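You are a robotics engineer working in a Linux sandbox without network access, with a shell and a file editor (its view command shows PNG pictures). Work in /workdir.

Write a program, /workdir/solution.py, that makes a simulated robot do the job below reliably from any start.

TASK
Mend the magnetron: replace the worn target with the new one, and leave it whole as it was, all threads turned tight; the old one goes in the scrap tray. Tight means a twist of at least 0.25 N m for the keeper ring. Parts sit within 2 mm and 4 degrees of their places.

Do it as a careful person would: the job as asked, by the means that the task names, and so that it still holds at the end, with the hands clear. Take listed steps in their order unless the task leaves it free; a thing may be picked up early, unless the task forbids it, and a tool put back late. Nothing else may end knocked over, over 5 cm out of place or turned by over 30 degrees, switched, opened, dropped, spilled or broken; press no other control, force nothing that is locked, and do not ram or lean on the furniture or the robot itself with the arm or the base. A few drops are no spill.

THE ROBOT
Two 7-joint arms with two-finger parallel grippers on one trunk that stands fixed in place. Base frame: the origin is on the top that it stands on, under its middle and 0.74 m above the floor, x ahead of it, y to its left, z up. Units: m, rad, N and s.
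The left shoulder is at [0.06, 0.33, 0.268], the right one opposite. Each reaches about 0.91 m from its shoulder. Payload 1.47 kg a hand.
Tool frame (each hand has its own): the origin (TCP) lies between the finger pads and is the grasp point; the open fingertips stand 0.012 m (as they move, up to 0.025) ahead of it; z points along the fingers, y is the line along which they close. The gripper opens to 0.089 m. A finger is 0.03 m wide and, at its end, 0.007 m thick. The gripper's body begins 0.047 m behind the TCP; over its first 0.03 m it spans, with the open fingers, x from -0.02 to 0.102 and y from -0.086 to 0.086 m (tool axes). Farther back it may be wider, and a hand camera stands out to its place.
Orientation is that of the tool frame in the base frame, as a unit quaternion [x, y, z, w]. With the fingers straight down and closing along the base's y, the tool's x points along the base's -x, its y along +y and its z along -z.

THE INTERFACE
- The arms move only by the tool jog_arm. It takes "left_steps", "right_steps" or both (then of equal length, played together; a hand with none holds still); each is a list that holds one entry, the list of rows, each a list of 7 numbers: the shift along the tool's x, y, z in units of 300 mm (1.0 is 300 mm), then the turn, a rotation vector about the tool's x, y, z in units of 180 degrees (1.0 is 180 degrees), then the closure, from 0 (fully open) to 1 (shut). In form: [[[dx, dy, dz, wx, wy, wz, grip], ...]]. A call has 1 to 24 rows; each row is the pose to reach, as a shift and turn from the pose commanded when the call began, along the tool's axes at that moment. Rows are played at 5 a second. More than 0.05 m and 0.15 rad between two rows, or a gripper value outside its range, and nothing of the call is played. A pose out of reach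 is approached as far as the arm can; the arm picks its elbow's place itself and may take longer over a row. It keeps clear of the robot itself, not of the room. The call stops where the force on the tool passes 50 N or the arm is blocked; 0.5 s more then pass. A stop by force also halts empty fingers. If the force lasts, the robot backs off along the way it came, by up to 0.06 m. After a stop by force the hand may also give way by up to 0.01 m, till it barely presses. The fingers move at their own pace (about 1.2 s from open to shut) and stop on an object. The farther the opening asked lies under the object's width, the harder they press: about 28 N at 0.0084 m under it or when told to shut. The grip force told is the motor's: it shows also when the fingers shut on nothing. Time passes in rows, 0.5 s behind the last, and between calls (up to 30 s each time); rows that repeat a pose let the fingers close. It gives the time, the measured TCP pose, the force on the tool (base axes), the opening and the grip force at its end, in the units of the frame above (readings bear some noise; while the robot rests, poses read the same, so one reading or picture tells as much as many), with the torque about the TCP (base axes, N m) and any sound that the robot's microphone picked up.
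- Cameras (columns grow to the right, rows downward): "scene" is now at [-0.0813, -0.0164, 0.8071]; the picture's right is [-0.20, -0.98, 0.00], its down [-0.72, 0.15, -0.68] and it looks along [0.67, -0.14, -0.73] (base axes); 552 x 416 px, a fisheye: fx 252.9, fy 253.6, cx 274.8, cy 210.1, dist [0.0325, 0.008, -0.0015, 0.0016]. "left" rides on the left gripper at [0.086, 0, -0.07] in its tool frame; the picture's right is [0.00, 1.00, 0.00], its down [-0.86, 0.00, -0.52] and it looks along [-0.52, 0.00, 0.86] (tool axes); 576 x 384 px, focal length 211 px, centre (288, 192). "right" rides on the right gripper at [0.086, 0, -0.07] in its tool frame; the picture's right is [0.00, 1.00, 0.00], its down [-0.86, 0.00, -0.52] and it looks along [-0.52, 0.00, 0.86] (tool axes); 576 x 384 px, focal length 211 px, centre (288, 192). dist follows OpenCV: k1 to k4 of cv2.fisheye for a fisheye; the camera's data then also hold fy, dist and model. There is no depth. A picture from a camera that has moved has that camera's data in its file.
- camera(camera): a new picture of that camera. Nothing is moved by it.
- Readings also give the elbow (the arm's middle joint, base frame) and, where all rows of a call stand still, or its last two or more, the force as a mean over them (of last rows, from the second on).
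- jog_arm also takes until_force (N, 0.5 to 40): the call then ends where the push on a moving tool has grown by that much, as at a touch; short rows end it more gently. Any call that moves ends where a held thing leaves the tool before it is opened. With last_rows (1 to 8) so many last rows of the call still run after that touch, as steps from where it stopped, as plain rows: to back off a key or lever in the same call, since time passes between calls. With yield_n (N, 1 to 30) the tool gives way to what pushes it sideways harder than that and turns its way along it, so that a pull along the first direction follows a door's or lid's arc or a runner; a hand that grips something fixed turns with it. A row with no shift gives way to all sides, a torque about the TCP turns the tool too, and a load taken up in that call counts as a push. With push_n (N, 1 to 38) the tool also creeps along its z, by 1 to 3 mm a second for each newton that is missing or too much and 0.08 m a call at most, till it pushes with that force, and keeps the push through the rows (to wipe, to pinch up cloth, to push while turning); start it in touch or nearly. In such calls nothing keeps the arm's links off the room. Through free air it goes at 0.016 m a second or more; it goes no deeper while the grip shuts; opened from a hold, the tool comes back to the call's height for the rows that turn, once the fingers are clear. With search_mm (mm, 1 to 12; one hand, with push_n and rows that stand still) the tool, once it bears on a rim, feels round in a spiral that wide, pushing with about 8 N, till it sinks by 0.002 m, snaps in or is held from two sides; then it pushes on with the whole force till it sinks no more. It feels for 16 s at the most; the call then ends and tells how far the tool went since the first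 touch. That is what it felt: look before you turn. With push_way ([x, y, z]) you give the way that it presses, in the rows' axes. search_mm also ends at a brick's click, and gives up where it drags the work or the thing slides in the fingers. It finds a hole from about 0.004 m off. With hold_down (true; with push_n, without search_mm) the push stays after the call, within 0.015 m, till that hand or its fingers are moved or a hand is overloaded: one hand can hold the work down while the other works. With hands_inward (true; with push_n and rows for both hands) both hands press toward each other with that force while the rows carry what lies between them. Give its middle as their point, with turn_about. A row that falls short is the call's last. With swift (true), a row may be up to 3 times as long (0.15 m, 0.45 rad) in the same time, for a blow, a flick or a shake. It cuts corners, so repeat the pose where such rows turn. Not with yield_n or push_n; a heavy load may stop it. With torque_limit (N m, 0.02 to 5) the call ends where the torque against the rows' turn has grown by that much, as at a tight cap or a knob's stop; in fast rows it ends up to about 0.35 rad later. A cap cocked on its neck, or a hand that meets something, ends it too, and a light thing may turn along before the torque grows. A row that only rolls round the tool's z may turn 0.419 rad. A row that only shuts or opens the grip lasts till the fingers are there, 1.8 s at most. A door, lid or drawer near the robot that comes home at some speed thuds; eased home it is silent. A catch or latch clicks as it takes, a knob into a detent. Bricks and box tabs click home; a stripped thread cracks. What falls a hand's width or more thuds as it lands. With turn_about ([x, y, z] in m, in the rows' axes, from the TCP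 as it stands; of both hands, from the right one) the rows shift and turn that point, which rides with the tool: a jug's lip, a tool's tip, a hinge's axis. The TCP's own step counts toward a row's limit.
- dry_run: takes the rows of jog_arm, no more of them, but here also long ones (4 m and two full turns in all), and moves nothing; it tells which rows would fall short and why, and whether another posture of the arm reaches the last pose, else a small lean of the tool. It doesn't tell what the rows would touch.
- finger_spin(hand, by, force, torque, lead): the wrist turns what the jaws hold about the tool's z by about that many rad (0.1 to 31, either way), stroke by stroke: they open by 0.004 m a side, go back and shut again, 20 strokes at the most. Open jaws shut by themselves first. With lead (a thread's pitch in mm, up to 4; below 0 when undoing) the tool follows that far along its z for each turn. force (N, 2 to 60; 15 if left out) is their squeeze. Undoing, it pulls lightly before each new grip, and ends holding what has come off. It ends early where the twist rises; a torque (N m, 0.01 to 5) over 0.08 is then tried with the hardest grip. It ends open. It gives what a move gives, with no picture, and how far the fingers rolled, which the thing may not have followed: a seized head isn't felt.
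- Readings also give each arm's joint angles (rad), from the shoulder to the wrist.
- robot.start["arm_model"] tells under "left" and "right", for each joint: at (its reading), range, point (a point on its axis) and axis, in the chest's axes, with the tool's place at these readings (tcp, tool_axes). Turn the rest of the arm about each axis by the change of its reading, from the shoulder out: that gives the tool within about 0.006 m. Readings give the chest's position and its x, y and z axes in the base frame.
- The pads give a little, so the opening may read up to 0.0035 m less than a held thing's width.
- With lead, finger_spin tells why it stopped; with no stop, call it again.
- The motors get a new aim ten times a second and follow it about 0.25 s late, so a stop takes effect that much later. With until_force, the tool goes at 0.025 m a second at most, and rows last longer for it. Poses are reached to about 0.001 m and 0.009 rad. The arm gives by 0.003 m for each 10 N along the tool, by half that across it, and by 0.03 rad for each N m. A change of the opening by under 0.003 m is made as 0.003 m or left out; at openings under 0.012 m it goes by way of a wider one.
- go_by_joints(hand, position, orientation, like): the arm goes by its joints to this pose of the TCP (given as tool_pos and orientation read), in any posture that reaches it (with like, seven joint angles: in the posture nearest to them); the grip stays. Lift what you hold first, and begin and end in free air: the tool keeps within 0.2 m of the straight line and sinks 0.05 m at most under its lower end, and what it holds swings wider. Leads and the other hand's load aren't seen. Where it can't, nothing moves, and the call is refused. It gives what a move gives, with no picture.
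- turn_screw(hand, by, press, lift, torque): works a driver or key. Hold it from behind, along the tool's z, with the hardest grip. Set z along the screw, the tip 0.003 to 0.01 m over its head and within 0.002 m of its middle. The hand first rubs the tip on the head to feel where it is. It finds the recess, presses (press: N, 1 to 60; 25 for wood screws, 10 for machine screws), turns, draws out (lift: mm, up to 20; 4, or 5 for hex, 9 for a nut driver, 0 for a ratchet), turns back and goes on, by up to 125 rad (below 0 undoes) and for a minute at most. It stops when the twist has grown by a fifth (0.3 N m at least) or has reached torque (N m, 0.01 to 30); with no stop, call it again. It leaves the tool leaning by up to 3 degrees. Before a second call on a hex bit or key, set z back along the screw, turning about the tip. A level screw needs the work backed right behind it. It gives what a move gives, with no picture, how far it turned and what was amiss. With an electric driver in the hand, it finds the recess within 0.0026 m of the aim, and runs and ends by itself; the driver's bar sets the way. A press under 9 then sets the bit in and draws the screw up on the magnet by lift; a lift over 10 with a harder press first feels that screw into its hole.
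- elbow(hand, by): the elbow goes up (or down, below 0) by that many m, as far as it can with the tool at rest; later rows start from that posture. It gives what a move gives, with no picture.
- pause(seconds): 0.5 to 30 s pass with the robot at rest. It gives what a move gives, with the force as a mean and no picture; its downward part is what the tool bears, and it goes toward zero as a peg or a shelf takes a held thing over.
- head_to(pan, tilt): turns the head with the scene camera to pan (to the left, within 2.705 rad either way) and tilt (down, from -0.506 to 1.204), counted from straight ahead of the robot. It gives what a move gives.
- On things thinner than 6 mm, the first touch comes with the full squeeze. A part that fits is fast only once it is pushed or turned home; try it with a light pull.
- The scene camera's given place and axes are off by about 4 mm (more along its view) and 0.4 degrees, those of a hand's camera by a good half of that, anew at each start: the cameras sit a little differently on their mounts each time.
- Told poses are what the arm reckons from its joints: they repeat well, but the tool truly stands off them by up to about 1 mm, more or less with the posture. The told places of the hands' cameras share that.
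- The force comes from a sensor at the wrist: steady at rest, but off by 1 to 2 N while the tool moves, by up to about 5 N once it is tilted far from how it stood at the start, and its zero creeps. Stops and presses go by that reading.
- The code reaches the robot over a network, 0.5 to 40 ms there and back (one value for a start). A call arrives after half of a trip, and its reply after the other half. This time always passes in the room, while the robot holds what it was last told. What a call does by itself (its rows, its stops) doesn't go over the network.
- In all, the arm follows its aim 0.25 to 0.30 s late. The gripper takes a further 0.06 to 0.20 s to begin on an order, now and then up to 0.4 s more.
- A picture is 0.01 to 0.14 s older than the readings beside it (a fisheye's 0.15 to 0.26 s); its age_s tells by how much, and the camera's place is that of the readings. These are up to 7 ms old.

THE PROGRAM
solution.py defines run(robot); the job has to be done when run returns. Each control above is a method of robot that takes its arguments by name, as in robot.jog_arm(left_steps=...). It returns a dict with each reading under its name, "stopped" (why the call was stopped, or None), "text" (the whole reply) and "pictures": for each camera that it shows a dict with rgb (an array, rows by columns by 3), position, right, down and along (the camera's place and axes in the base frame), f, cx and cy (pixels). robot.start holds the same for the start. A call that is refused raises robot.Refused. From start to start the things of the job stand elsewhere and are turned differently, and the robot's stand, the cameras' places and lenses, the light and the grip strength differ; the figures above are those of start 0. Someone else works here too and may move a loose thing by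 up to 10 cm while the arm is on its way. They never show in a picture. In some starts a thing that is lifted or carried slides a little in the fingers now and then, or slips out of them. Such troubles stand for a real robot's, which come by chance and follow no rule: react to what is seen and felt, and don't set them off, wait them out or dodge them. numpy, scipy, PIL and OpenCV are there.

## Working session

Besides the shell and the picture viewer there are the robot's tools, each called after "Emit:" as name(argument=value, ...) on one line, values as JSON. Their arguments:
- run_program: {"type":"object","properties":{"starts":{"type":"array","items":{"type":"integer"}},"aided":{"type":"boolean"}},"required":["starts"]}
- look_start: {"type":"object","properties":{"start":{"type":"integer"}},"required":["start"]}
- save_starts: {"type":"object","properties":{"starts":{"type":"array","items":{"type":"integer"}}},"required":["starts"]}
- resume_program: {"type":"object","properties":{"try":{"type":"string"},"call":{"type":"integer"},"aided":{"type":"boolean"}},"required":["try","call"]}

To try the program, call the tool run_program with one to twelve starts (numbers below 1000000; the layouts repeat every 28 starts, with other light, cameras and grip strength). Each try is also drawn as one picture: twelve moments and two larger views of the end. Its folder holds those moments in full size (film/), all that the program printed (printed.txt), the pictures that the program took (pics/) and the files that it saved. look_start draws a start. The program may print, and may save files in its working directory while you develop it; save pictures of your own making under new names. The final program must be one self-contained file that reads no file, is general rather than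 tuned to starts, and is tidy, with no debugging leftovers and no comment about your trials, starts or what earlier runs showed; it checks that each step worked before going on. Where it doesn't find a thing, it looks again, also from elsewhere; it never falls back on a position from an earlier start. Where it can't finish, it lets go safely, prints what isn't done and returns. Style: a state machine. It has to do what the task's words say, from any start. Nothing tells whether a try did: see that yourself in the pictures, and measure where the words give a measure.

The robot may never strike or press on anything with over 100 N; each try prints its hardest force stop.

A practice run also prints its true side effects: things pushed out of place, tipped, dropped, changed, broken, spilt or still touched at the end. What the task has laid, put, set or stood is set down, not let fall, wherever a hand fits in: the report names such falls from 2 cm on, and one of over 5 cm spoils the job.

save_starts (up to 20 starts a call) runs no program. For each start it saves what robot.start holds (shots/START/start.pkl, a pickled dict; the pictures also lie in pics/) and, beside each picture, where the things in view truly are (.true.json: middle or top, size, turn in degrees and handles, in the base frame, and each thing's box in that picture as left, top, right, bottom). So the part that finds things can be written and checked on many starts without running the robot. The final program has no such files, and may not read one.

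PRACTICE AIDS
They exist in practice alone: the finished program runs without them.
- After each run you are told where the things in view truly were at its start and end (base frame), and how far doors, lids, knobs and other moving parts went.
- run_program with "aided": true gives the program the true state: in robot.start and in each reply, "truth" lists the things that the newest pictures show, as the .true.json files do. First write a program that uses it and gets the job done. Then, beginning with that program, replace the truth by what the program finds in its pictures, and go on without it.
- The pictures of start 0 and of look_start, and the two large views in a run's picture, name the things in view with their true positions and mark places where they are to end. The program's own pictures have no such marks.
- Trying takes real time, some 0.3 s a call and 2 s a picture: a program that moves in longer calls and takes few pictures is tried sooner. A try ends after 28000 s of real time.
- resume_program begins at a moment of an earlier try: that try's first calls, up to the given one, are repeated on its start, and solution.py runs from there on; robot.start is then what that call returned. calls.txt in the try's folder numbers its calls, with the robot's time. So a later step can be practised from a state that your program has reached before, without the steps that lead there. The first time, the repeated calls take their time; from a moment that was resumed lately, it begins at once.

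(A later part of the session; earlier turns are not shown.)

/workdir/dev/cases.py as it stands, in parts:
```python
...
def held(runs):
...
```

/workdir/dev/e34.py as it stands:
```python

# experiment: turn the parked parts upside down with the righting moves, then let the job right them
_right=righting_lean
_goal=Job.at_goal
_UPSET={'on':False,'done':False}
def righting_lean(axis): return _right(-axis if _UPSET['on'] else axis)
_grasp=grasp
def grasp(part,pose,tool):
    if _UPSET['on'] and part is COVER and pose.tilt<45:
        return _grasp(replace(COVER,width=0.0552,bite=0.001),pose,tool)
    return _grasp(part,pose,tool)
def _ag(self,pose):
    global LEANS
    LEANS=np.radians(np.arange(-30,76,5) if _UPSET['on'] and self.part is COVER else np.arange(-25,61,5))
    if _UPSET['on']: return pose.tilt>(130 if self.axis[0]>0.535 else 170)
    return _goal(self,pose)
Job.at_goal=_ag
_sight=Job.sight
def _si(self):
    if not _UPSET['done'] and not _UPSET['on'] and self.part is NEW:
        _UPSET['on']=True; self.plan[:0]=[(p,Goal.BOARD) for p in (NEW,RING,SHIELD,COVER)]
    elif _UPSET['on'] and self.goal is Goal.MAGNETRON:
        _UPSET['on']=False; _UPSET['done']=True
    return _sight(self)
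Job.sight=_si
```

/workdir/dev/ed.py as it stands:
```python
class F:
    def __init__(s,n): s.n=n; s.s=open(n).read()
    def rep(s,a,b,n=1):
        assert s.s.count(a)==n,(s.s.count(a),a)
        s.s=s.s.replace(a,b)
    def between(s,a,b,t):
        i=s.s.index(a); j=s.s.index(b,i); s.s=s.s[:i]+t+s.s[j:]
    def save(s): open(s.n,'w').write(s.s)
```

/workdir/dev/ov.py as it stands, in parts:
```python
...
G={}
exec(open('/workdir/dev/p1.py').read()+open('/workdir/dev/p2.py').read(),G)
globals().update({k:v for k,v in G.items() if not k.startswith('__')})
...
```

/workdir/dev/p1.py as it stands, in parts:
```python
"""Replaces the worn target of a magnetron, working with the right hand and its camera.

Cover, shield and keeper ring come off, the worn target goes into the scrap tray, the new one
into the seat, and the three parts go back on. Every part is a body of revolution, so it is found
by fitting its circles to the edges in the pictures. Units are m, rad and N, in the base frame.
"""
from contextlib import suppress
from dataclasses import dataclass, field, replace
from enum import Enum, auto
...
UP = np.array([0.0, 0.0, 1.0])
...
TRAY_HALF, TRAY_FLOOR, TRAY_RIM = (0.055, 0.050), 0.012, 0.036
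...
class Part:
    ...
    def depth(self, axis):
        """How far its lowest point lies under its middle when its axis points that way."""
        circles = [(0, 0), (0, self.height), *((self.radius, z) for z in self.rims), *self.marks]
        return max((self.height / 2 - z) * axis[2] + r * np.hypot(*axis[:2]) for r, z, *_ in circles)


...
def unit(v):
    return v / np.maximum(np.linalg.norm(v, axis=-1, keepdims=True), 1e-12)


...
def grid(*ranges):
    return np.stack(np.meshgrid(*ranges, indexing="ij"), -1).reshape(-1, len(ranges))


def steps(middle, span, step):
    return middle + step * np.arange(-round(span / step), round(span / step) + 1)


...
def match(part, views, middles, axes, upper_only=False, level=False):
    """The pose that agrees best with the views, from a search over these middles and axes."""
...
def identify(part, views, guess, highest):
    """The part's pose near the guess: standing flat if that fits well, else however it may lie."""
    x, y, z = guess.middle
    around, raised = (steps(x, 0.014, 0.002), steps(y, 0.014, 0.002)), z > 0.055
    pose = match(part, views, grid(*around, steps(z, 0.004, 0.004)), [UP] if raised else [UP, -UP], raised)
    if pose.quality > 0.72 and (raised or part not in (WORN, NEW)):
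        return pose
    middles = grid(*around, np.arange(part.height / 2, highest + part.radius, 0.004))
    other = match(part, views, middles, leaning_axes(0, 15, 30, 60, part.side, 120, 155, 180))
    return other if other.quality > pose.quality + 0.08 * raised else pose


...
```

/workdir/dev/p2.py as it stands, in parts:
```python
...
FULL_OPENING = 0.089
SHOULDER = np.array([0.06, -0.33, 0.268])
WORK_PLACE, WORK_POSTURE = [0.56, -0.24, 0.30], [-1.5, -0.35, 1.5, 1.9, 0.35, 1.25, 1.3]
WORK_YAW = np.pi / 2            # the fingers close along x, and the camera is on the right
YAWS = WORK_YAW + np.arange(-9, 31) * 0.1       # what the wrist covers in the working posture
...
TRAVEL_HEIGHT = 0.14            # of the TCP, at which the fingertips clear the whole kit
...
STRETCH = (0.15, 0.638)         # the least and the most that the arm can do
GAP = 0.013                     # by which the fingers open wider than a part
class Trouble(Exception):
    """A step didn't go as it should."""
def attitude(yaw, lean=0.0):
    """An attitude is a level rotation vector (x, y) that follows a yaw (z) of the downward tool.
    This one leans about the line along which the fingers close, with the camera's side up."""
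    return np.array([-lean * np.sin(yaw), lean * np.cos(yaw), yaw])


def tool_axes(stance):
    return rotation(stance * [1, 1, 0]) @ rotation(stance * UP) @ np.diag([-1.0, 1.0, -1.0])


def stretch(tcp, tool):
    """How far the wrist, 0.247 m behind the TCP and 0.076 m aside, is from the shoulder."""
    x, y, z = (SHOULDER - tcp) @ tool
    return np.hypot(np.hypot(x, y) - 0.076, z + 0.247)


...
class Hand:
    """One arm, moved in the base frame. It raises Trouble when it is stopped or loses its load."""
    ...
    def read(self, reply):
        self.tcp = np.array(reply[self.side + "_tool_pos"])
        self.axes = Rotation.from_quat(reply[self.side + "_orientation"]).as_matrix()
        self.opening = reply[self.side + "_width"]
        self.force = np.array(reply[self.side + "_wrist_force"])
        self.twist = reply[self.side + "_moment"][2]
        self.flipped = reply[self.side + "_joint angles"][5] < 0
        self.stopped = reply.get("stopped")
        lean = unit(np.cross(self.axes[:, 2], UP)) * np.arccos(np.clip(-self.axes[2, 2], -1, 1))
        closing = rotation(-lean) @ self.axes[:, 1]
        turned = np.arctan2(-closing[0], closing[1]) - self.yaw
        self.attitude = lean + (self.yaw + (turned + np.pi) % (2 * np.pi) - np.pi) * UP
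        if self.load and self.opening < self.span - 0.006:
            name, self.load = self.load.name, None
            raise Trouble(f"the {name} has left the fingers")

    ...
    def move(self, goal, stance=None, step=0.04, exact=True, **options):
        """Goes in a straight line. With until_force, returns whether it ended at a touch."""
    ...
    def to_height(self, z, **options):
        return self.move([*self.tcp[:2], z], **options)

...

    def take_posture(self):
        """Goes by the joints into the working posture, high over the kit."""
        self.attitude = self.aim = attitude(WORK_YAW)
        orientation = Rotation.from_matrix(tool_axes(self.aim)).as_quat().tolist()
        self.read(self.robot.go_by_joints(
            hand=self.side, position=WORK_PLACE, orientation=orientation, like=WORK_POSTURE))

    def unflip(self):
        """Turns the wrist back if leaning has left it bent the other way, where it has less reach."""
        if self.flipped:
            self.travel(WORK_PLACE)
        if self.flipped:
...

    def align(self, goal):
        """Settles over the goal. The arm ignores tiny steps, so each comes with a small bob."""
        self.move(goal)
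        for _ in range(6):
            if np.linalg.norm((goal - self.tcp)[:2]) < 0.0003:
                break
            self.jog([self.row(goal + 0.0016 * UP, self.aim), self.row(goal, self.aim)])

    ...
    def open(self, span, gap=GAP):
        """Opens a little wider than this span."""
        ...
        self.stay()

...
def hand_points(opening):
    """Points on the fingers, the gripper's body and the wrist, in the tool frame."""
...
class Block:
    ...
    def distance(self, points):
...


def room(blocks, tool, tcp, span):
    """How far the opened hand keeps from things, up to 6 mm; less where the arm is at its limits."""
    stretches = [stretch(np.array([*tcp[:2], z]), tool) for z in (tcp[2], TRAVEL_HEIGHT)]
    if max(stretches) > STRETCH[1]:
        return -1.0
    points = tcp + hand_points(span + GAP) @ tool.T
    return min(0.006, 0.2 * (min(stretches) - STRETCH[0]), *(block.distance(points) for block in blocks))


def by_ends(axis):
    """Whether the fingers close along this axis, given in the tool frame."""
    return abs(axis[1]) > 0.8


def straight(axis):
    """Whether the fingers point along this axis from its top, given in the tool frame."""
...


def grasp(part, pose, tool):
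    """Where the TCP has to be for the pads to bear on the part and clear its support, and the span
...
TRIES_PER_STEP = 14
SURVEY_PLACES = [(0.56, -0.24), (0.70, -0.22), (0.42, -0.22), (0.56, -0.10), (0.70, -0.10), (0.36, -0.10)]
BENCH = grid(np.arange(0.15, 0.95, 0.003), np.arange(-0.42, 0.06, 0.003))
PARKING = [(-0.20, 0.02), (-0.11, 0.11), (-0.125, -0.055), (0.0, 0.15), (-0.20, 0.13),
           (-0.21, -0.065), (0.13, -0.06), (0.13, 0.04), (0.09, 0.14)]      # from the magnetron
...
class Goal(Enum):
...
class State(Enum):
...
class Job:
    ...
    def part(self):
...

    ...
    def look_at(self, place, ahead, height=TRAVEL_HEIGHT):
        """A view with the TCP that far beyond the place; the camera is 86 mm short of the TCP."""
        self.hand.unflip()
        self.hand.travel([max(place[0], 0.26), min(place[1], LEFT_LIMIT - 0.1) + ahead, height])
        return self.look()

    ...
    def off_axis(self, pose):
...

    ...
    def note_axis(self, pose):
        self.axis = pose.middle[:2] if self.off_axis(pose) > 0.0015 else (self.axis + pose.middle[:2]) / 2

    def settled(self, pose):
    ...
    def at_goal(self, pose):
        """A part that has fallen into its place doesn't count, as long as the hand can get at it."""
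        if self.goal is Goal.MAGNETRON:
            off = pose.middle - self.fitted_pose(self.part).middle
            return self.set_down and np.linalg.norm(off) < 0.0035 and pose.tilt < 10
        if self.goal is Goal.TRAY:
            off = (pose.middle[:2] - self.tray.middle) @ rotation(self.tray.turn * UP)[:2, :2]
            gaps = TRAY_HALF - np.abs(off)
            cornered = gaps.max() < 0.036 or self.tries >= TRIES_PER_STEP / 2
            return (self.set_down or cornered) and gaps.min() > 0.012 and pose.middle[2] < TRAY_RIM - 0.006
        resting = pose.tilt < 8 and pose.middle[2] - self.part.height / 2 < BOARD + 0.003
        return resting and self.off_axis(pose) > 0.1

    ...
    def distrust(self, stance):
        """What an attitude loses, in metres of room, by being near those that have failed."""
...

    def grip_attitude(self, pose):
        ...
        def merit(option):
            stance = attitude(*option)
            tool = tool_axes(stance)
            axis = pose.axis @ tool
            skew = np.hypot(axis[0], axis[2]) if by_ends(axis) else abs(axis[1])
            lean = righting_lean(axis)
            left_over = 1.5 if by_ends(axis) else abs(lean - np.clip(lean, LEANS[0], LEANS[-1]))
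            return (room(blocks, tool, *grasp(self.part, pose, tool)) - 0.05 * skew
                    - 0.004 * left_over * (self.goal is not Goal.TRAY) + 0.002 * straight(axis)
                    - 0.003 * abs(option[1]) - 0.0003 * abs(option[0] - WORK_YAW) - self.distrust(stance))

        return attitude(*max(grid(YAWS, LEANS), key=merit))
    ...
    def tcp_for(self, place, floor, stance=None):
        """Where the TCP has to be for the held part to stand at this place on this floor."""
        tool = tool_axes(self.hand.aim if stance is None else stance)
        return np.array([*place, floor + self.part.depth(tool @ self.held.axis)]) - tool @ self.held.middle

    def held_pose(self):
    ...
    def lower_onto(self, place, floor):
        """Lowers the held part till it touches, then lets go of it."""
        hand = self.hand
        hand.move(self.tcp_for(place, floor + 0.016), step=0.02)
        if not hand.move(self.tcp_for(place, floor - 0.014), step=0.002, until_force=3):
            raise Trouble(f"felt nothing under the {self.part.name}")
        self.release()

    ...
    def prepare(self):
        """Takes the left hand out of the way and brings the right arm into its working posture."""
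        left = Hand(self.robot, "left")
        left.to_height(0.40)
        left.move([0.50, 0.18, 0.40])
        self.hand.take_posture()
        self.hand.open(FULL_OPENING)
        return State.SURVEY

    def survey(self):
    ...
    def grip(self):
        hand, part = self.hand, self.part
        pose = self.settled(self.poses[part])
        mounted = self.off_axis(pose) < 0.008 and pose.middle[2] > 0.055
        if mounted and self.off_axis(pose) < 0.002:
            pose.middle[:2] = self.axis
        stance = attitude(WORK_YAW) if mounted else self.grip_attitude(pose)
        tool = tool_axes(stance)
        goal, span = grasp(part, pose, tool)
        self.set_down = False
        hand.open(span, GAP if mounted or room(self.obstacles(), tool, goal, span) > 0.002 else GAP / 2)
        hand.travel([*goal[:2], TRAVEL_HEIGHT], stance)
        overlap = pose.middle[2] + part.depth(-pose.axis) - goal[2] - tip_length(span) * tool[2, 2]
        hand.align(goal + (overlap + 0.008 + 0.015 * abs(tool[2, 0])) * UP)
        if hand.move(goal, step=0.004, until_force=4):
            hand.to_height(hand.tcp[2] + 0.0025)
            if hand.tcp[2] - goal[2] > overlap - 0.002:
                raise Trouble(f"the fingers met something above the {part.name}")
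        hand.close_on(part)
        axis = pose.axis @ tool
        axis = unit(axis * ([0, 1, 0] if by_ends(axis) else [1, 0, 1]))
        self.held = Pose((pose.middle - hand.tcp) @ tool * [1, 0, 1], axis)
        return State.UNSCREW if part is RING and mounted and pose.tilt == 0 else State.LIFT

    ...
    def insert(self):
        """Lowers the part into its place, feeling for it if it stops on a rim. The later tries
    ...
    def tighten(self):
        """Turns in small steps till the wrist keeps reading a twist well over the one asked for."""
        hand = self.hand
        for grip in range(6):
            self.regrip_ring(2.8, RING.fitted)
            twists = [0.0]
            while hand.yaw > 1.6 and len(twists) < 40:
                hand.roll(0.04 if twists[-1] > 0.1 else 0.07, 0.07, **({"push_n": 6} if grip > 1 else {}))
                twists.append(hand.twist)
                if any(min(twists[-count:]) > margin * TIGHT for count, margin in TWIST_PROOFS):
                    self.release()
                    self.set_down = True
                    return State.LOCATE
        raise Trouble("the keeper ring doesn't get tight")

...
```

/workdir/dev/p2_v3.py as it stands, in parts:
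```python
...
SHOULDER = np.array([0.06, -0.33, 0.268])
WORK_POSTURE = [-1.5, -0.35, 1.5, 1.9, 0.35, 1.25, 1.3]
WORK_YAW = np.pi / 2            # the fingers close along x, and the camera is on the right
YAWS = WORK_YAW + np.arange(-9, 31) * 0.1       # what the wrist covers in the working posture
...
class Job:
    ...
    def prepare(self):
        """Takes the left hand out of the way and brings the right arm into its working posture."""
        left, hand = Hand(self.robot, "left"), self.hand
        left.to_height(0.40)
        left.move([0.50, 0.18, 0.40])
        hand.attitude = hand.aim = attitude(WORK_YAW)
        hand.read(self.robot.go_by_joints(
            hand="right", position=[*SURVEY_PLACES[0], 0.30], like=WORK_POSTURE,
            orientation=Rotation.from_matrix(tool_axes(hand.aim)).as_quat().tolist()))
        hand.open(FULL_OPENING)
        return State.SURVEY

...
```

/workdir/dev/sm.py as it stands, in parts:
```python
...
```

```bash
cd /workdir && python3 - <<'E'
import sys; sys.path.insert(0,'dev')
from ed import F
f=F('dev/p2.py')
f.rep('''WORK_PLACE, WORK_POSTURE = [0.56, -0.24, 0.30], [-1.5, -0.35, 1.5, 1.9, 0.35, 1.25, 1.3]
''','''WORK_POSTURE = [-1.5, -0.35, 1.5, 1.9, 0.35, 1.25, 1.3]
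''')
f.rep('''        self.flipped = reply[self.side + "_joint angles"][5] < 0
''','')
f.between("    def take_posture(self):","    def align(self, goal):","")
f.rep("        self.hand.unflip()\n","")
f.between('''        left = Hand(self.robot, "left")
''','''        return State.SURVEY
''','''        left, hand = Hand(self.robot, "left"), self.hand
        left.to_height(0.40)
        left.move([0.50, 0.18, 0.40])
        hand.attitude = hand.aim = attitude(WORK_YAW)
        hand.read(self.robot.go_by_joints(
            hand="right", position=[*SURVEY_PLACES[0], 0.30], like=WORK_POSTURE,
            orientation=Rotation.from_matrix(tool_axes(hand.aim)).as_quat().tolist()))
        hand.open(FULL_OPENING)
''')
f.between("def room(blocks","def by_ends",'''def room(blocks, tool, tcp, span):
    """How far the opened hand keeps from things, up to 6 mm. It is less where the arm is at its
    limits, and where the tool points so far outward that the wrist might flip over."""
    stretches = [stretch(np.array([*tcp[:2], z]), tool) for z in (tcp[2], TRAVEL_HEIGHT)]
    if max(stretches) > STRETCH[1]:
        return -1.0
    outward = unit((tcp - SHOULDER)[:2]) @ tool[:2, 2]
    ease = min(0.2 * (min(stretches) - STRETCH[0]), 0.03 * (0.55 - outward))
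    points = tcp + hand_points(span + GAP) @ tool.T
    return min(0.006, ease, *(block.distance(points) for block in blocks))


''')
# long lines
f.rep('''        self.axis = pose.middle[:2] if self.off_axis(pose) > 0.0015 else (self.axis + pose.middle[:2]) / 2
''','''        """Takes a fitted part's place as news of the magnetron's, which slides easily."""
        share = 1.0 if self.off_axis(pose) > 0.0015 else 0.5
        self.axis = self.axis + share * (pose.middle[:2] - self.axis)
''')
f.rep('''            cornered = gaps.max() < 0.036 or self.tries >= TRIES_PER_STEP / 2
            return (self.set_down or cornered) and gaps.min() > 0.012 and pose.middle[2] < TRAY_RIM - 0.006
''','''            inside = gaps.min() > 0.012 and pose.middle[2] < TRAY_RIM - 0.006
            cornered = gaps.max() < 0.036 or self.tries >= TRIES_PER_STEP / 2
            return inside and (self.set_down or cornered)
''')
f.rep('''            return (room(blocks, tool, *grasp(self.part, pose, tool)) - 0.05 * skew
                    - 0.004 * left_over * (self.goal is not Goal.TRAY) + 0.002 * straight(axis)
                    - 0.003 * abs(option[1]) - 0.0003 * abs(option[0] - WORK_YAW) - self.distrust(stance))
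''','''            return (room(blocks, tool, *grasp(self.part, pose, tool)) - self.distrust(stance)
                    - 0.05 * skew - 0.004 * left_over * (self.goal is not Goal.TRAY)
                    + 0.002 * straight(axis) - 0.003 * abs(option[1])
                    - 0.0003 * abs(option[0] - WORK_YAW))
''')
f.rep('''        return np.array([*place, floor + self.part.depth(tool @ self.held.axis)]) - tool @ self.held.middle
''','''        middle = np.array([*place, floor + self.part.depth(tool @ self.held.axis)])
        return middle - tool @ self.held.middle
''')
f.rep('''            twists = [0.0]
''','''            twists, press = [0.0], {"push_n": 6} if grip > 1 else {}
''')
f.rep('''0.07, **({"push_n": 6} if grip > 1 else {}))''','''0.07, **press)''')
f.save()
g=F('dev/p1.py')
g.rep("from contextlib import suppress\n","")
g.rep('''    pose = match(part, views, grid(*around, steps(z, 0.004, 0.004)), [UP] if raised else [UP, -UP], raised)
''','''    flat = [UP] if raised else [UP, -UP]
    pose = match(part, views, grid(*around, steps(z, 0.004, 0.004)), flat, raised)
''')
g.between('"""Replaces the worn','from dataclasses','''"""Replaces the worn target of a magnetron, working with the right hand and its camera.

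Cover, shield and keeper ring come off, the worn target goes into the scrap tray, the new one
into the seat, and the three parts go back on. Every part is a body of revolution, so it is found
by fitting its circles to the edges in the pictures. A part that has been moved or has slipped
is looked for, stood upright if need be, and taken again. Units are m, rad and N, in the base frame.
"""
''')
g.save()
E
awk 'length>105{print FILENAME": "FNR": "length}' dev/p1.py dev/p2.py
cat dev/p1.py dev/p2.py dev/dbg.py dev/e34.py > solution.py && python3 -c "import solution"; rm -f log.txt
```

```text
dev/p2.py: 233: 106
```

Emit:
run_program(starts=[104,30], aided=true)

```text
start 104: the program ran to its end; ended at 1553 s after 1086 calls; force stops 0; side effects: none; picture: runs/045_start104/film.png
truly, at the start (base frame, m): new target middle [0.758, -0.257, 0.015], turned 148.0 degrees; ground shield middle [0.56, -0.19, 0.065], turned 0.0 degrees; dust cover middle [0.56, -0.19, 0.095], turned 0.0 degrees; scrap top [0.76, -0.136, 0.012], turned -147.0 degrees; magnetron leaflet middle [0.593, 0.166, 0.133], turned 7.0 degrees; grey kit board middle [0.56, -0.13, 0.004], turned 0.0 degrees; magnetron middle [0.56, -0.19, 0.038], turned 0.0 degrees; scrap tray middle [0.76, -0.136, 0.022], turned -147.0 degrees
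truly, at the end (base frame, m): new target middle [0.559, -0.191, 0.07], turned 161.0 degrees; ground shield middle [0.559, -0.191, 0.065], turned -135.0 degrees; dust cover middle [0.559, -0.19, 0.095], turned 89.0 degrees; worn target middle [0.76, -0.134, 0.019], turned -2.0 degrees; scrap top [0.76, -0.136, 0.012], turned -147.0 degrees; magnetron middle [0.559, -0.191, 0.038], turned -1.0 degrees; grey kit board middle [0.56, -0.13, 0.004], turned 0.0 degrees; scrap tray middle [0.76, -0.136, 0.022], turned -147.0 degrees; magnetron leaflet middle [0.593, 0.166, 0.133], turned 7.0 degrees
PARK: the hand didn't get to [ 0.422 -0.227  0.028]
GRIP: the fingers closed to 0.000 m, not on the ground shield
The target is replaced and the magnetron is whole again.

start 30: the program ran to its end; ended at 1381 s after 986 calls; force stops 1, the hardest at 85 N; side effects: none; picture: runs/045_start30/film.png
truly, at the start (base frame, m): new target middle [0.708, -0.282, 0.015], turned -167.0 degrees; ground shield middle [0.51, -0.19, 0.065], turned 0.0 degrees; dust cover middle [0.51, -0.19, 0.095], turned 0.0 degrees; scrap top [0.708, -0.141, 0.012], turned -55.0 degrees; magnetron leaflet middle [0.458, 0.159, 0.133], turned 5.0 degrees; magnetron middle [0.51, -0.19, 0.038], turned 0.0 degrees; grey kit board middle [0.51, -0.13, 0.004], turned 0.0 degrees; scrap tray middle [0.708, -0.141, 0.022], turned -55.0 degrees
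truly, at the end (base frame, m): new target middle [0.508, -0.19, 0.07], turned 12.0 degrees; ground shield middle [0.509, -0.19, 0.065], turned 169.0 degrees; dust cover middle [0.509, -0.189, 0.095], turned 40.0 degrees; worn target middle [0.708, -0.139, 0.019], turned -1.0 degrees; scrap top [0.708, -0.141, 0.012], turned -55.0 degrees; magnetron middle [0.508, -0.19, 0.038], turned -1.0 degrees; grey kit board middle [0.51, -0.13, 0.004], turned 0.0 degrees; scrap tray middle [0.708, -0.141, 0.022], turned -55.0 degrees; magnetron leaflet middle [0.458, 0.159, 0.133], turned 5.0 degrees
GRIP: the fingers closed to 0.000 m, not on the ground shield
The target is replaced and the magnetron is whole again.
```

```bash
cd /workdir && grep -n 'stopped' runs/045_start30/log.txt | grep -v 'as much as was asked\|sank and\|torque' | cut -c1-260; n=$(grep -n 'stopped' runs/045_start30/log.txt | grep -v 'as much as was asked\|sank and\|torque' | head -1 | cut -d: -f1); sed -n "$((n-22)),$((n+8))p" runs/045_start30/log.txt | cut -c1-175
```

```text
513:  [671.4] jog15 c=1.00 {'until_force': 3} p=[0.2931, -0.1624, 0.0394] w=0.0549 F=[1.4, 1.6, -1.0] M=[-0.14, -0.12, -0.13] q7=2.836 stopped in row 10 (right hand): the force on the tool passed its limit at 85 N (the readings are from after the stop); the co
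@   k64 match[2] dust cover [ 0.3103 -0.1702  0.0208] tilt 1 q 0.86 | err [ 0.3  0.8 -0.2] tilt 0 0.1s
@ grip dust cover t=641 tries 1
  [642.8] jog1 c=0.23  p=[0.3106, -0.1853, 0.1397] w=0.0681 F=[0.5, 0.5, 0.3] M=[-0.06, 0.08, 0.0] q7=1.71 
  [643.6] jog1 c=0.23  p=[0.3112, -0.1781, 0.1404] w=0.0681 F=[0.4, 0.5, 0.3] M=[-0.07, 0.07, -0.01] q7=1.639 
  [645.2] jog5 c=0.23  p=[0.311, -0.1784, 0.1394] w=0.0681 F=[0.1, 0.5, -0.4] M=[-0.03, 0.06, -0.02] q7=1.112 
  [646.1] jog2 c=0.23  p=[0.3107, -0.1779, 0.0682] w=0.0681 F=[0.4, 1.2, 0.0] M=[-0.12, 0.06, 0.0] q7=0.895 
  [647.0] jog2 c=0.23  p=[0.3115, -0.1778, 0.0664] w=0.0681 F=[0.4, 1.1, -0.3] M=[-0.09, 0.07, 0.0] q7=0.89 
  [648.0] jog2 c=0.23  p=[0.3101, -0.1792, 0.0673] w=0.0681 F=[0.7, 1.1, -0.7] M=[-0.07, 0.1, 0.02] q7=0.876 
  [648.9] jog2 c=0.23  p=[0.3116, -0.1779, 0.0677] w=0.0681 F=[0.6, 1.1, -0.5] M=[-0.07, 0.09, 0.01] q7=0.883 
  [649.8] jog2 c=0.23  p=[0.3106, -0.1777, 0.0672] w=0.0681 F=[0.3, 1.1, -0.6] M=[-0.06, 0.05, -0.01] q7=0.895 
  [650.8] jog2 c=0.23  p=[0.3119, -0.1777, 0.0673] w=0.0681 F=[-0.1, 1.1, -0.2] M=[-0.09, -0.04, -0.05] q7=0.888 
  [651.7] jog2 c=0.23  p=[0.3106, -0.1785, 0.0676] w=0.0681 F=[0.6, 0.8, -0.3] M=[-0.05, 0.09, 0.01] q7=0.895 
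  [654.6] jog8 c=0.23 {'until_force': 4} p=[0.3104, -0.1781, 0.0374] w=0.0681 F=[0.0, 1.1, -0.5] M=[-0.08, 0.01, -0.03] q7=0.742 
  [656.5] jog1 c=1.00  p=[0.3104, -0.1782, 0.0376] w=0.0549 F=[0.0, 1.0, 0.0] M=[-0.1, 0.0, -0.03] q7=0.742 
@ lift dust cover t=656 tries 1
  [657.6] jog3 c=1.00  p=[0.3102, -0.1784, 0.0432] w=0.0549 F=[0.4, 1.2, -0.6] M=[-0.1, 0.06, -0.01] q7=0.787 
@ park dust cover t=658 tries 1
  [659.8] jog8 c=1.00  p=[0.3103, -0.1781, 0.1337] w=0.0549 F=[0.3, 1.1, -0.5] M=[-0.09, 0.06, 0.0] q7=1.112 
  [661.4] jog5 c=1.00  p=[0.31, -0.1777, 0.1337] w=0.0549 F=[0.5, 1.0, -0.3] M=[-0.15, 0.07, -0.01] q7=1.641 
  [663.9] jog10 c=1.00  p=[0.293, -0.1643, 0.133] w=0.0549 F=[0.6, 0.7, -0.2] M=[-0.11, 0.08, -0.01] q7=0.714 
  [667.3] jog11 c=1.00  p=[0.2926, -0.1629, 0.1326] w=0.0549 F=[0.0, 0.8, -0.6] M=[-0.09, -0.06, 0.02] q7=2.625 
  [668.8] jog4 c=1.00  p=[0.2933, -0.1632, 0.0526] w=0.0549 F=[-0.1, 1.0, -0.8] M=[-0.11, -0.11, -0.01] q7=2.829 
  [671.4] jog15 c=1.00 {'until_force': 3} p=[0.2931, -0.1624, 0.0394] w=0.0549 F=[1.4, 1.6, -1.0] M=[-0.14, -0.12, -0.13] q7=2.836 stopped in row 10 (right hand): the force on
@   release foot 0.0106 held [ 1.7 -0.  18.8] F [ 1.4  1.6 -1. ] Mz -0.13 att [-0.47 -1.21  2.77]
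  [672.5] jog1 c=0.23  p=[0.2933, -0.1629, 0.039] w=0.0684 F=[0.0, 0.9, -0.4] M=[-0.11, -0.07, -0.01] q7=2.838 
  [673.6] jog3 c=0.23  p=[0.293, -0.1634, 0.0508] w=0.0684 F=[0.0, 1.0, -0.5] M=[-0.11, -0.08, -0.01] q7=2.819 
@ locate dust cover t=674 tries 1
  [674.8] jog3 c=0.23  p=[0.2932, -0.164, 0.1398] w=0.0684 F=[0.4, 0.7, -0.3] M=[-0.09, -0.05, -0.01] q7=2.62 
  [677.5] jog11 c=0.23  p=[0.2931, -0.1637, 0.1402] w=0.0684 F=[0.6, 0.8, -0.2] M=[-0.11, 0.1, -0.01] q7=1.089 
  [680.3] jog11 c=0.23  p=[0.3107, -0.0992, 0.1402] w=0.0684 F=[0.1, 0.4, 0.0] M=[-0.07, 0.03, -0.02] q7=2.288 
  [681.3]  p=[0.3106, -0.0992, 0.1403] w=0.0684 F=[0.1, 0.6, 0.0] M=[-0.1, 0.02, 0.0] q7=2.288 
```

```bash
cd /workdir && python3 - <<'E'
import sys; sys.path.insert(0,'dev')
from ed import F
f=F('dev/p2.py')
f.rep('''    def align(self, goal):
''','''    def approach(self, goal):
        """Goes down to the goal, slowly enough to stop at anything unforeseen."""
        if self.move(goal, step=0.005, until_force=8):
            raise Trouble("the hand met something on its way down")

    def align(self, goal):
''')
f.rep('''        hand.move(self.tcp_for(place, floor + 0.016), step=0.02)
''','''        hand.approach(self.tcp_for(place, floor + 0.016))
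''')
f.rep('''        hand.align(goal + (overlap + 0.008 + 0.015 * abs(tool[2, 0])) * UP)
''','''        above = goal + (overlap + 0.008 + 0.015 * abs(tool[2, 0])) * UP
        hand.approach(above)
        hand.align(above)
''')
f.rep('''SURVEY_PLACES = [(0.56, -0.24), (0.70, -0.22), (0.42, -0.22), (0.56, -0.10), (0.70, -0.10), (0.36, -0.10)]
''','''SURVEY_PLACES = [(0.56, -0.24), (0.70, -0.22), (0.42, -0.22),
                 (0.56, -0.10), (0.70, -0.10), (0.36, -0.10)]
''')
f.save()
E
awk 'length>105{print FILENAME": "FNR": "length}' dev/p1.py dev/p2.py
cp dev/p1.py dev/p1_v4.py; cp dev/p2.py dev/p2_v4.py
cat dev/p1.py dev/p2.py dev/dbg.py > solution.py && python3 -c "import solution"; rm -f log.txt
```

```text
(no output)
```

Emit:
run_program(starts=[110,111,112,113,114,115,116,117,118,119])

```text
start 110: the program ran to its end; ended at 680 s after 506 calls; force stops 0; side effects: none; picture: runs/046_start110/film.png
truly, at the start (base frame, m): new target middle [0.766, -0.183, 0.015], turned 157.0 degrees; ground shield middle [0.51, -0.19, 0.065], turned 0.0 degrees; dust cover middle [0.51, -0.19, 0.095], turned 0.0 degrees; scrap top [0.659, -0.184, 0.012], turned 92.0 degrees; magnetron leaflet middle [0.562, 0.156, 0.133], turned 4.0 degrees; grey kit board middle [0.51, -0.13, 0.004], turned 0.0 degrees; magnetron middle [0.51, -0.19, 0.038], turned 0.0 degrees
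truly, at the end (base frame, m): ground shield middle [0.508, -0.191, 0.065], turned 0.0 degrees; dust cover middle [0.508, -0.191, 0.095], turned 33.0 degrees; worn target middle [0.659, -0.183, 0.019], turned -1.0 degrees; scrap top [0.659, -0.184, 0.012], turned 92.0 degrees; magnetron middle [0.508, -0.191, 0.038], turned -1.0 degrees; grey kit board middle [0.51, -0.13, 0.004], turned 0.0 degrees; scrap tray middle [0.659, -0.184, 0.022], turned 92.0 degrees; magnetron leaflet middle [0.562, 0.156, 0.133], turned 4.0 degrees
GRIP: the fingers closed to 0.000 m, not on the dust cover
The target is replaced and the magnetron is whole again.

start 111: the program ran to its end; ended at 666 s after 499 calls; force stops 0; side effects: none; picture: runs/046_start111/film.png
truly, at the start (base frame, m): new target middle [0.523, -0.294, 0.014], turned -99.0 degrees; ground shield middle [0.51, -0.19, 0.065], turned 0.0 degrees; dust cover middle [0.51, -0.19, 0.095], turned 0.0 degrees; scrap top [0.658, -0.272, 0.012], turned -162.0 degrees; magnetron leaflet middle [0.582, 0.162, 0.133], turned -7.0 degrees; magnetron middle [0.51, -0.19, 0.038], turned 0.0 degrees; grey kit board middle [0.51, -0.13, 0.004], turned 0.0 degrees; scrap tray middle [0.658, -0.272, 0.022], turned -162.0 degrees
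truly, at the end (base frame, m): new target middle [0.509, -0.19, 0.07], turned -101.0 degrees; ground shield middle [0.509, -0.191, 0.065], turned 0.0 degrees; dust cover middle [0.509, -0.191, 0.095], turned 0.0 degrees; worn target middle [0.658, -0.271, 0.019], turned 0.0 degrees; scrap top [0.658, -0.272, 0.012], turned -162.0 degrees; magnetron middle [0.509, -0.191, 0.038], turned -1.0 degrees; grey kit board middle [0.51, -0.13, 0.004], turned 0.0 degrees; scrap tray middle [0.658, -0.272, 0.022], turned -162.0 degrees; magnetron leaflet middle [0.582, 0.162, 0.133], turned -7.0 degrees
The target is replaced and the magnetron is whole again.

start 112: the program ran to its end; ended at 612 s after 439 calls; force stops 0; side effects: none; picture: runs/046_start112/film.png
truly, at the start (base frame, m): new target middle [0.754, -0.232, 0.015], turned 1.0 degrees; ground shield middle [0.51, -0.19, 0.065], turned 0.0 degrees; dust cover middle [0.51, -0.19, 0.095], turned 0.0 degrees; scrap top [0.66, -0.11, 0.012], turned 0.0 degrees; magnetron leaflet middle [0.577, 0.169, 0.133], turned -2.0 degrees; grey kit board middle [0.51, -0.13, 0.004], turned 0.0 degrees; magnetron middle [0.51, -0.19, 0.038], turned 0.0 degrees; scrap tray middle [0.66, -0.11, 0.022], turned 0.0 degrees
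truly, at the end (base frame, m): ground shield middle [0.509, -0.191, 0.065], turned 0.0 degrees; dust cover middle [0.509, -0.191, 0.095], turned 0.0 degrees; worn target middle [0.66, -0.108, 0.019], turned -1.0 degrees; scrap top [0.66, -0.11, 0.012], turned 0.0 degrees; magnetron middle [0.508, -0.191, 0.038], turned -1.0 degrees; grey kit board middle [0.51, -0.13, 0.004], turned 0.0 degrees; scrap tray middle [0.66, -0.11, 0.022], turned 0.0 degrees; magnetron leaflet middle [0.577, 0.169, 0.133], turned -2.0 degrees
The target is replaced and the magnetron is whole again.

start 113: the program ran to its end; ended at 663 s after 488 calls; force stops 0; side effects: none; picture: runs/046_start113/film.png
truly, at the start (base frame, m): new target middle [0.561, -0.293, 0.014], turned -175.0 degrees; ground shield middle [0.51, -0.19, 0.065], turned 0.0 degrees; dust cover middle [0.51, -0.19, 0.095], turned 0.0 degrees; scrap top [0.763, -0.214, 0.012], turned 70.0 degrees; magnetron leaflet middle [0.613, 0.172, 0.133], turned 7.0 degrees; magnetron middle [0.51, -0.19, 0.038], turned 0.0 degrees; grey kit board middle [0.51, -0.13, 0.004], turned 0.0 degrees
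truly, at the end (base frame, m): new target middle [0.508, -0.19, 0.07], turned -171.0 degrees; ground shield middle [0.509, -0.191, 0.065], turned 0.0 degrees; dust cover middle [0.509, -0.19, 0.095], turned -5.0 degrees; worn target middle [0.763, -0.211, 0.019], turned 0.0 degrees; scrap top [0.763, -0.214, 0.012], turned 70.0 degrees; magnetron middle [0.508, -0.19, 0.038], turned 0.0 degrees; grey kit board middle [0.51, -0.13, 0.004], turned 0.0 degrees; magnetron leaflet middle [0.613, 0.172, 0.133], turned 7.0 degrees; scrap tray middle [0.763, -0.214, 0.022], turned 70.0 degrees
The target is replaced and the magnetron is whole again.

start 114: the program ran to its end; ended at 612 s after 438 calls; force stops 0; side effects: none; picture: runs/046_start114/film.png
truly, at the start (base frame, m): new target middle [0.708, -0.282, 0.015], turned -167.0 degrees; ground shield middle [0.51, -0.19, 0.065], turned 0.0 degrees; dust cover middle [0.51, -0.19, 0.095], turned 0.0 degrees; scrap top [0.708, -0.141, 0.012], turned -55.0 degrees; magnetron leaflet middle [0.458, 0.159, 0.133], turned 5.0 degrees; grey kit board middle [0.51, -0.13, 0.004], turned 0.0 degrees; magnetron middle [0.51, -0.19, 0.038], turned 0.0 degrees; scrap tray middle [0.708, -0.141, 0.022], turned -55.0 degrees
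truly, at the end (base frame, m): new target middle [0.508, -0.19, 0.07], turned -167.0 degrees; ground shield middle [0.509, -0.19, 0.065], turned 5.0 degrees; dust cover middle [0.509, -0.189, 0.095], turned 0.0 degrees; worn target middle [0.709, -0.139, 0.019], turned -6.0 degrees; scrap top [0.708, -0.141, 0.012], turned -55.0 degrees; magnetron middle [0.509, -0.19, 0.038], turned 0.0 degrees; grey kit board middle [0.51, -0.13, 0.004], turned 0.0 degrees; scrap tray middle [0.708, -0.141, 0.022], turned -55.0 degrees; magnetron leaflet middle [0.458, 0.159, 0.133], turned 5.0 degrees
The target is replaced and the magnetron is whole again.

start 115: the program ran to its end; ended at 680 s after 482 calls; force stops 0; side effects: none; picture: runs/046_start115/film.png
truly, at the start (base frame, m): new target middle [0.69, -0.298, 0.012], turned 140.0 degrees; ground shield middle [0.51, -0.19, 0.065], turned 0.0 degrees; dust cover middle [0.51, -0.19, 0.095], turned 0.0 degrees; scrap top [0.66, -0.11, 0.012], turned 0.0 degrees; magnetron leaflet middle [0.554, 0.158, 0.133], turned 3.0 degrees; magnetron middle [0.51, -0.19, 0.038], turned 0.0 degrees; grey kit board middle [0.51, -0.13, 0.004], turned 0.0 degrees; scrap tray middle [0.66, -0.11, 0.022], turned 0.0 degrees
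truly, at the end (base frame, m): new target middle [0.509, -0.19, 0.07], turned 144.0 degrees; ground shield middle [0.509, -0.19, 0.065], turned 0.0 degrees; dust cover middle [0.51, -0.19, 0.095], turned 0.0 degrees; worn target middle [0.66, -0.109, 0.019], turned 0.0 degrees; scrap top [0.66, -0.11, 0.012], turned 0.0 degrees; magnetron middle [0.509, -0.19, 0.038], turned 0.0 degrees; grey kit board middle [0.51, -0.13, 0.004], turned 0.0 degrees; scrap tray middle [0.66, -0.11, 0.022], turned 0.0 degrees; magnetron leaflet middle [0.554, 0.158, 0.133], turned 3.0 degrees
The target is replaced and the magnetron is whole again.

start 116: the program ran to its end; ended at 643 s after 473 calls; force stops 0; side effects: none; picture: runs/046_start116/film.png
truly, at the start (base frame, m): new target middle [0.697, -0.284, 0.015], turned 57.0 degrees; ground shield middle [0.51, -0.19, 0.065], turned 0.0 degrees; dust cover middle [0.51, -0.19, 0.095], turned 0.0 degrees; scrap top [0.66, -0.11, 0.012], turned 0.0 degrees; magnetron leaflet middle [0.566, 0.148, 0.133], turned -3.0 degrees; grey kit board middle [0.51, -0.13, 0.004], turned 0.0 degrees; magnetron middle [0.51, -0.19, 0.038], turned 0.0 degrees; scrap tray middle [0.66, -0.11, 0.022], turned 0.0 degrees
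truly, at the end (base frame, m): new target middle [0.508, -0.19, 0.07], turned 56.0 degrees; ground shield middle [0.508, -0.19, 0.065], turned 0.0 degrees; dust cover middle [0.508, -0.191, 0.095], turned 0.0 degrees; worn target middle [0.66, -0.107, 0.019], turned -1.0 degrees; scrap top [0.66, -0.11, 0.012], turned 0.0 degrees; magnetron middle [0.508, -0.19, 0.038], turned -2.0 degrees; grey kit board middle [0.51, -0.13, 0.004], turned 0.0 degrees; scrap tray middle [0.66, -0.11, 0.022], turned 0.0 degrees; magnetron leaflet middle [0.566, 0.148, 0.133], turned -3.0 degrees
INSERT: the ground shield has shifted in the fingers
The target is replaced and the magnetron is whole again.

start 117: the program ran to its end; ended at 677 s after 446 calls; force stops 0; side effects: none; picture: runs/046_start117/film.png
truly, at the start (base frame, m): new target middle [0.75, -0.272, 0.015], turned 114.0 degrees; ground shield middle [0.56, -0.19, 0.065], turned 0.0 degrees; dust cover middle [0.56, -0.19, 0.095], turned 0.0 degrees; scrap top [0.73, -0.126, 0.012], turned 135.0 degrees; magnetron leaflet middle [0.534, 0.175, 0.133], turned 6.0 degrees; grey kit board middle [0.56, -0.13, 0.004], turned 0.0 degrees; magnetron middle [0.56, -0.19, 0.038], turned 0.0 degrees; scrap tray middle [0.73, -0.126, 0.022], turned 135.0 degrees
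truly, at the end (base frame, m): new target middle [0.558, -0.191, 0.07], turned 115.0 degrees; ground shield middle [0.56, -0.19, 0.065], turned -1.0 degrees; dust cover middle [0.56, -0.19, 0.095], turned 0.0 degrees; worn target middle [0.73, -0.124, 0.019], turned 0.0 degrees; scrap top [0.73, -0.126, 0.012], turned 135.0 degrees; magnetron middle [0.559, -0.191, 0.038], turned -1.0 degrees; grey kit board middle [0.56, -0.13, 0.004], turned 0.0 degrees; scrap tray middle [0.73, -0.126, 0.022], turned 135.0 degrees; magnetron leaflet middle [0.534, 0.175, 0.133], turned 6.0 degrees
The target is replaced and the magnetron is whole again.

start 118: the program ran to its end; ended at 596 s after 445 calls; force stops 0; side effects: none; picture: runs/046_start118/film.png
truly, at the start (base frame, m): new target middle [0.633, -0.271, 0.015], turned -149.0 degrees; ground shield middle [0.51, -0.19, 0.065], turned 0.0 degrees; dust cover middle [0.51, -0.19, 0.095], turned 0.0 degrees; scrap top [0.665, -0.161, 0.012], turned 19.0 degrees; magnetron leaflet middle [0.583, 0.15, 0.133], turned 1.0 degrees; magnetron middle [0.51, -0.19, 0.038], turned 0.0 degrees; grey kit board middle [0.51, -0.13, 0.004], turned 0.0 degrees; scrap tray middle [0.665, -0.161, 0.022], turned 19.0 degrees
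truly, at the end (base frame, m): new target middle [0.509, -0.188, 0.07], turned -149.0 degrees; ground shield middle [0.51, -0.188, 0.065], turned 0.0 degrees; dust cover middle [0.51, -0.188, 0.095], turned 0.0 degrees; worn target middle [0.665, -0.158, 0.019], turned -1.0 degrees; scrap top [0.665, -0.161, 0.012], turned 19.0 degrees; magnetron middle [0.509, -0.189, 0.038], turned -2.0 degrees; grey kit board middle [0.51, -0.13, 0.004], turned 0.0 degrees; scrap tray middle [0.665, -0.161, 0.022], turned 19.0 degrees; magnetron leaflet middle [0.583, 0.15, 0.133], turned 1.0 degrees
The target is replaced and the magnetron is whole again.

start 119: the program ran to its end; ended at 659 s after 475 calls; force stops 0; side effects: none; picture: runs/046_start119/film.png
truly, at the start (base frame, m): new target middle [0.609, -0.211, 0.015], turned 112.0 degrees; ground shield middle [0.51, -0.19, 0.065], turned 0.0 degrees; dust cover middle [0.51, -0.19, 0.095], turned 0.0 degrees; scrap top [0.66, -0.11, 0.012], turned 0.0 degrees; magnetron leaflet middle [0.551, 0.171, 0.133], turned 8.0 degrees; grey kit board middle [0.51, -0.13, 0.004], turned 0.0 degrees; magnetron middle [0.51, -0.19, 0.038], turned 0.0 degrees; scrap tray middle [0.66, -0.11, 0.022], turned 0.0 degrees
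truly, at the end (base frame, m): new target middle [0.504, -0.191, 0.07], turned 112.0 degrees; ground shield middle [0.504, -0.19, 0.065], turned 0.0 degrees; dust cover middle [0.503, -0.19, 0.095], turned 0.0 degrees; worn target middle [0.66, -0.109, 0.019], turned -1.0 degrees; scrap top [0.66, -0.11, 0.012], turned 0.0 degrees; magnetron middle [0.503, -0.19, 0.038], turned -1.0 degrees; grey kit board middle [0.51, -0.13, 0.004], turned 0.0 degrees; scrap tray middle [0.66, -0.11, 0.022], turned 0.0 degrees; magnetron leaflet middle [0.551, 0.171, 0.133], turned 8.0 degrees
INSERT: the keeper ring doesn't go into its place
The target is replaced and the magnetron is whole again.
```

```bash
cd /workdir && python3 dev/sm.py 046 | grep '^046'; sed -n '/^@ insert new/,/^@ screw/p' runs/046_start119/log.txt | grep -v 'jog2 c=1.00  \|^  \[[0-9.]*\]  p=' | grep 'match\|search\|until_force.: 3\|^@ \|^[A-Z]' | sed 's/M=\[[^]]*\] q7=[^ ]* //; s/stopped in row [0-9]* (right hand)//' | cut -c1-175
```

```text
046_start110 search [] feet 0.0638 0.0418 0.0821 twist 10 [0.04, 0.01, 0.2, 0.04, 0.54]
046_start111 search [] feet 0.0645 0.0419 0.0819 twist 12 [0.23, 0.35, 0.44, 0.32, 0.62]
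046_start112 search ['new', 'keeper'] feet 0.0638 0.0419 0.0818 twist 10 [-0.02, -0.06, 0.08, 0.48, 0.57]
046_start113 search [] feet 0.0639 0.0421 0.0821 twist 11 [0.08, 0.27, 0.4, 0.45, 0.59]
046_start114 search ['new'] feet 0.0642 0.0419 0.0821 twist 11 [-0.05, 0.14, 0.08, 0.46, 0.55]
046_start115 search ['new'] feet 0.0628 0.0422 0.0819 twist 11 [0.09, -0.09, 0.26, 0.44, 0.67]
046_start116 search ['keeper'] feet 0.0637 0.0424 0.0822 twist 12 [0.18, 0.31, 0.32, 0.49, 0.52]
046_start117 search ['new', 'keeper', 'dust'] feet 0.0643 0.0418 0.0815 twist 15 [-0.02, 0.21, 0.38, 0.47, 0.57]
046_start118 search [] feet 0.0642 0.0418 0.0820 twist 14 [0.19, 0.14, 0.33, 0.47, 0.44]
046_start119 search ['new', 'keeper'] feet 0.0639 0.0421 0.0817 twist 12 [0.14, 0.25, 0.39, 0.5, 0.68]
@ insert new target t=333 tries 1
@   k36 match[3] new target [ 0.5093 -0.1905  0.0886] tilt 1 q 0.93 0.1s
  [347.0] jog10 c=1.00 {'until_force': 3} p=[0.5092, -0.1901, 0.0956] w=0.0327 F=[-0.7, 0.2, 0.1] : the force on the tool changed by as much as was asked; the commanded pose n
  [354.4] jog4 c=1.00 {'push_n': 5, 'search_mm': 3} p=[0.5092, -0.19, 0.0933] w=0.0327 F=[-0.6, 0.4, 1.0] : it sank and bears again, or is held from two sides; the commanded p
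@   release foot 0.0639 held [ 1.2  0.  22.9] F [-0.6  0.4  1. ] Mz 0.0 att [-0.    0.01  1.58]
@ locate new target t=357 tries 1
@   k38 match[1] new target [ 0.5086 -0.1911  0.0745] tilt 8 q 0.56 0.1s
@   k38 match[85] new target [ 0.5094 -0.1905  0.0703] tilt 2 q 0.72 3.8s
@ sight keeper ring t=362 tries 0
@ locate keeper ring t=362 tries 0
@   k40 match[2] keeper ring [ 0.3843 -0.2472  0.0177] tilt 1 q 0.96 0.1s
@ grip keeper ring t=370 tries 1
@ lift keeper ring t=381 tries 1
@ insert keeper ring t=382 tries 1
@   k41 match[3] keeper ring [ 0.5097 -0.191   0.1028] tilt 1 q 0.95 0.1s
  [390.5] jog15 c=1.00 {'until_force': 3} p=[0.5092, -0.1914, 0.1004] w=0.0473 F=[-0.2, -0.3, 0.4] : the force on the tool changed by as much as was asked; the commanded pose 
  [395.6] jog4 c=1.00 {'push_n': 5, 'search_mm': 3} p=[0.5085, -0.1912, 0.0969] w=0.0473 F=[-0.7, 0.0, 0.5] : it sank and bears again, or is held from two sides; the commanded
INSERT: the keeper ring doesn't go into its place
@ park keeper ring t=396 tries 2
  [403.9] jog15 c=1.00 {'until_force': 3} p=[0.3848, -0.2457, 0.0407] w=0.0473 F=[0.1, 0.0, 0.0] : the force on the tool changed by as much as was asked; the commanded pose no
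@   release foot 0.0142 held [-0.3 -0.  16.5] F [0.1 0.  0. ] Mz 0.0 att [-0.    0.    1.57]
@ sight keeper ring t=406 tries 2
@   k43 match[1] new target [ 0.5037 -0.191   0.0701] tilt 2 q 0.72 0.1s
@   k43 match[85] new target [ 0.5035 -0.191   0.07  ] tilt 2 q 0.75 4.3s
@ locate keeper ring t=412 tries 2
@   k45 match[2] keeper ring [ 0.3843 -0.2452  0.0179] tilt 1 q 0.94 0.1s
@ grip keeper ring t=421 tries 3
@ lift keeper ring t=432 tries 3
@ insert keeper ring t=433 tries 3
@   k46 match[3] keeper ring [ 0.5045 -0.1914  0.1032] tilt 1 q 0.95 0.1s
  [448.4] jog14 c=1.00 {'until_force': 3} p=[0.503, -0.1912, 0.0907] w=0.0467 F=[-0.2, 0.1, 0.1] : the force on the tool changed by as much as was asked; the commanded pose no
@ screw keeper ring t=448 tries 3
```

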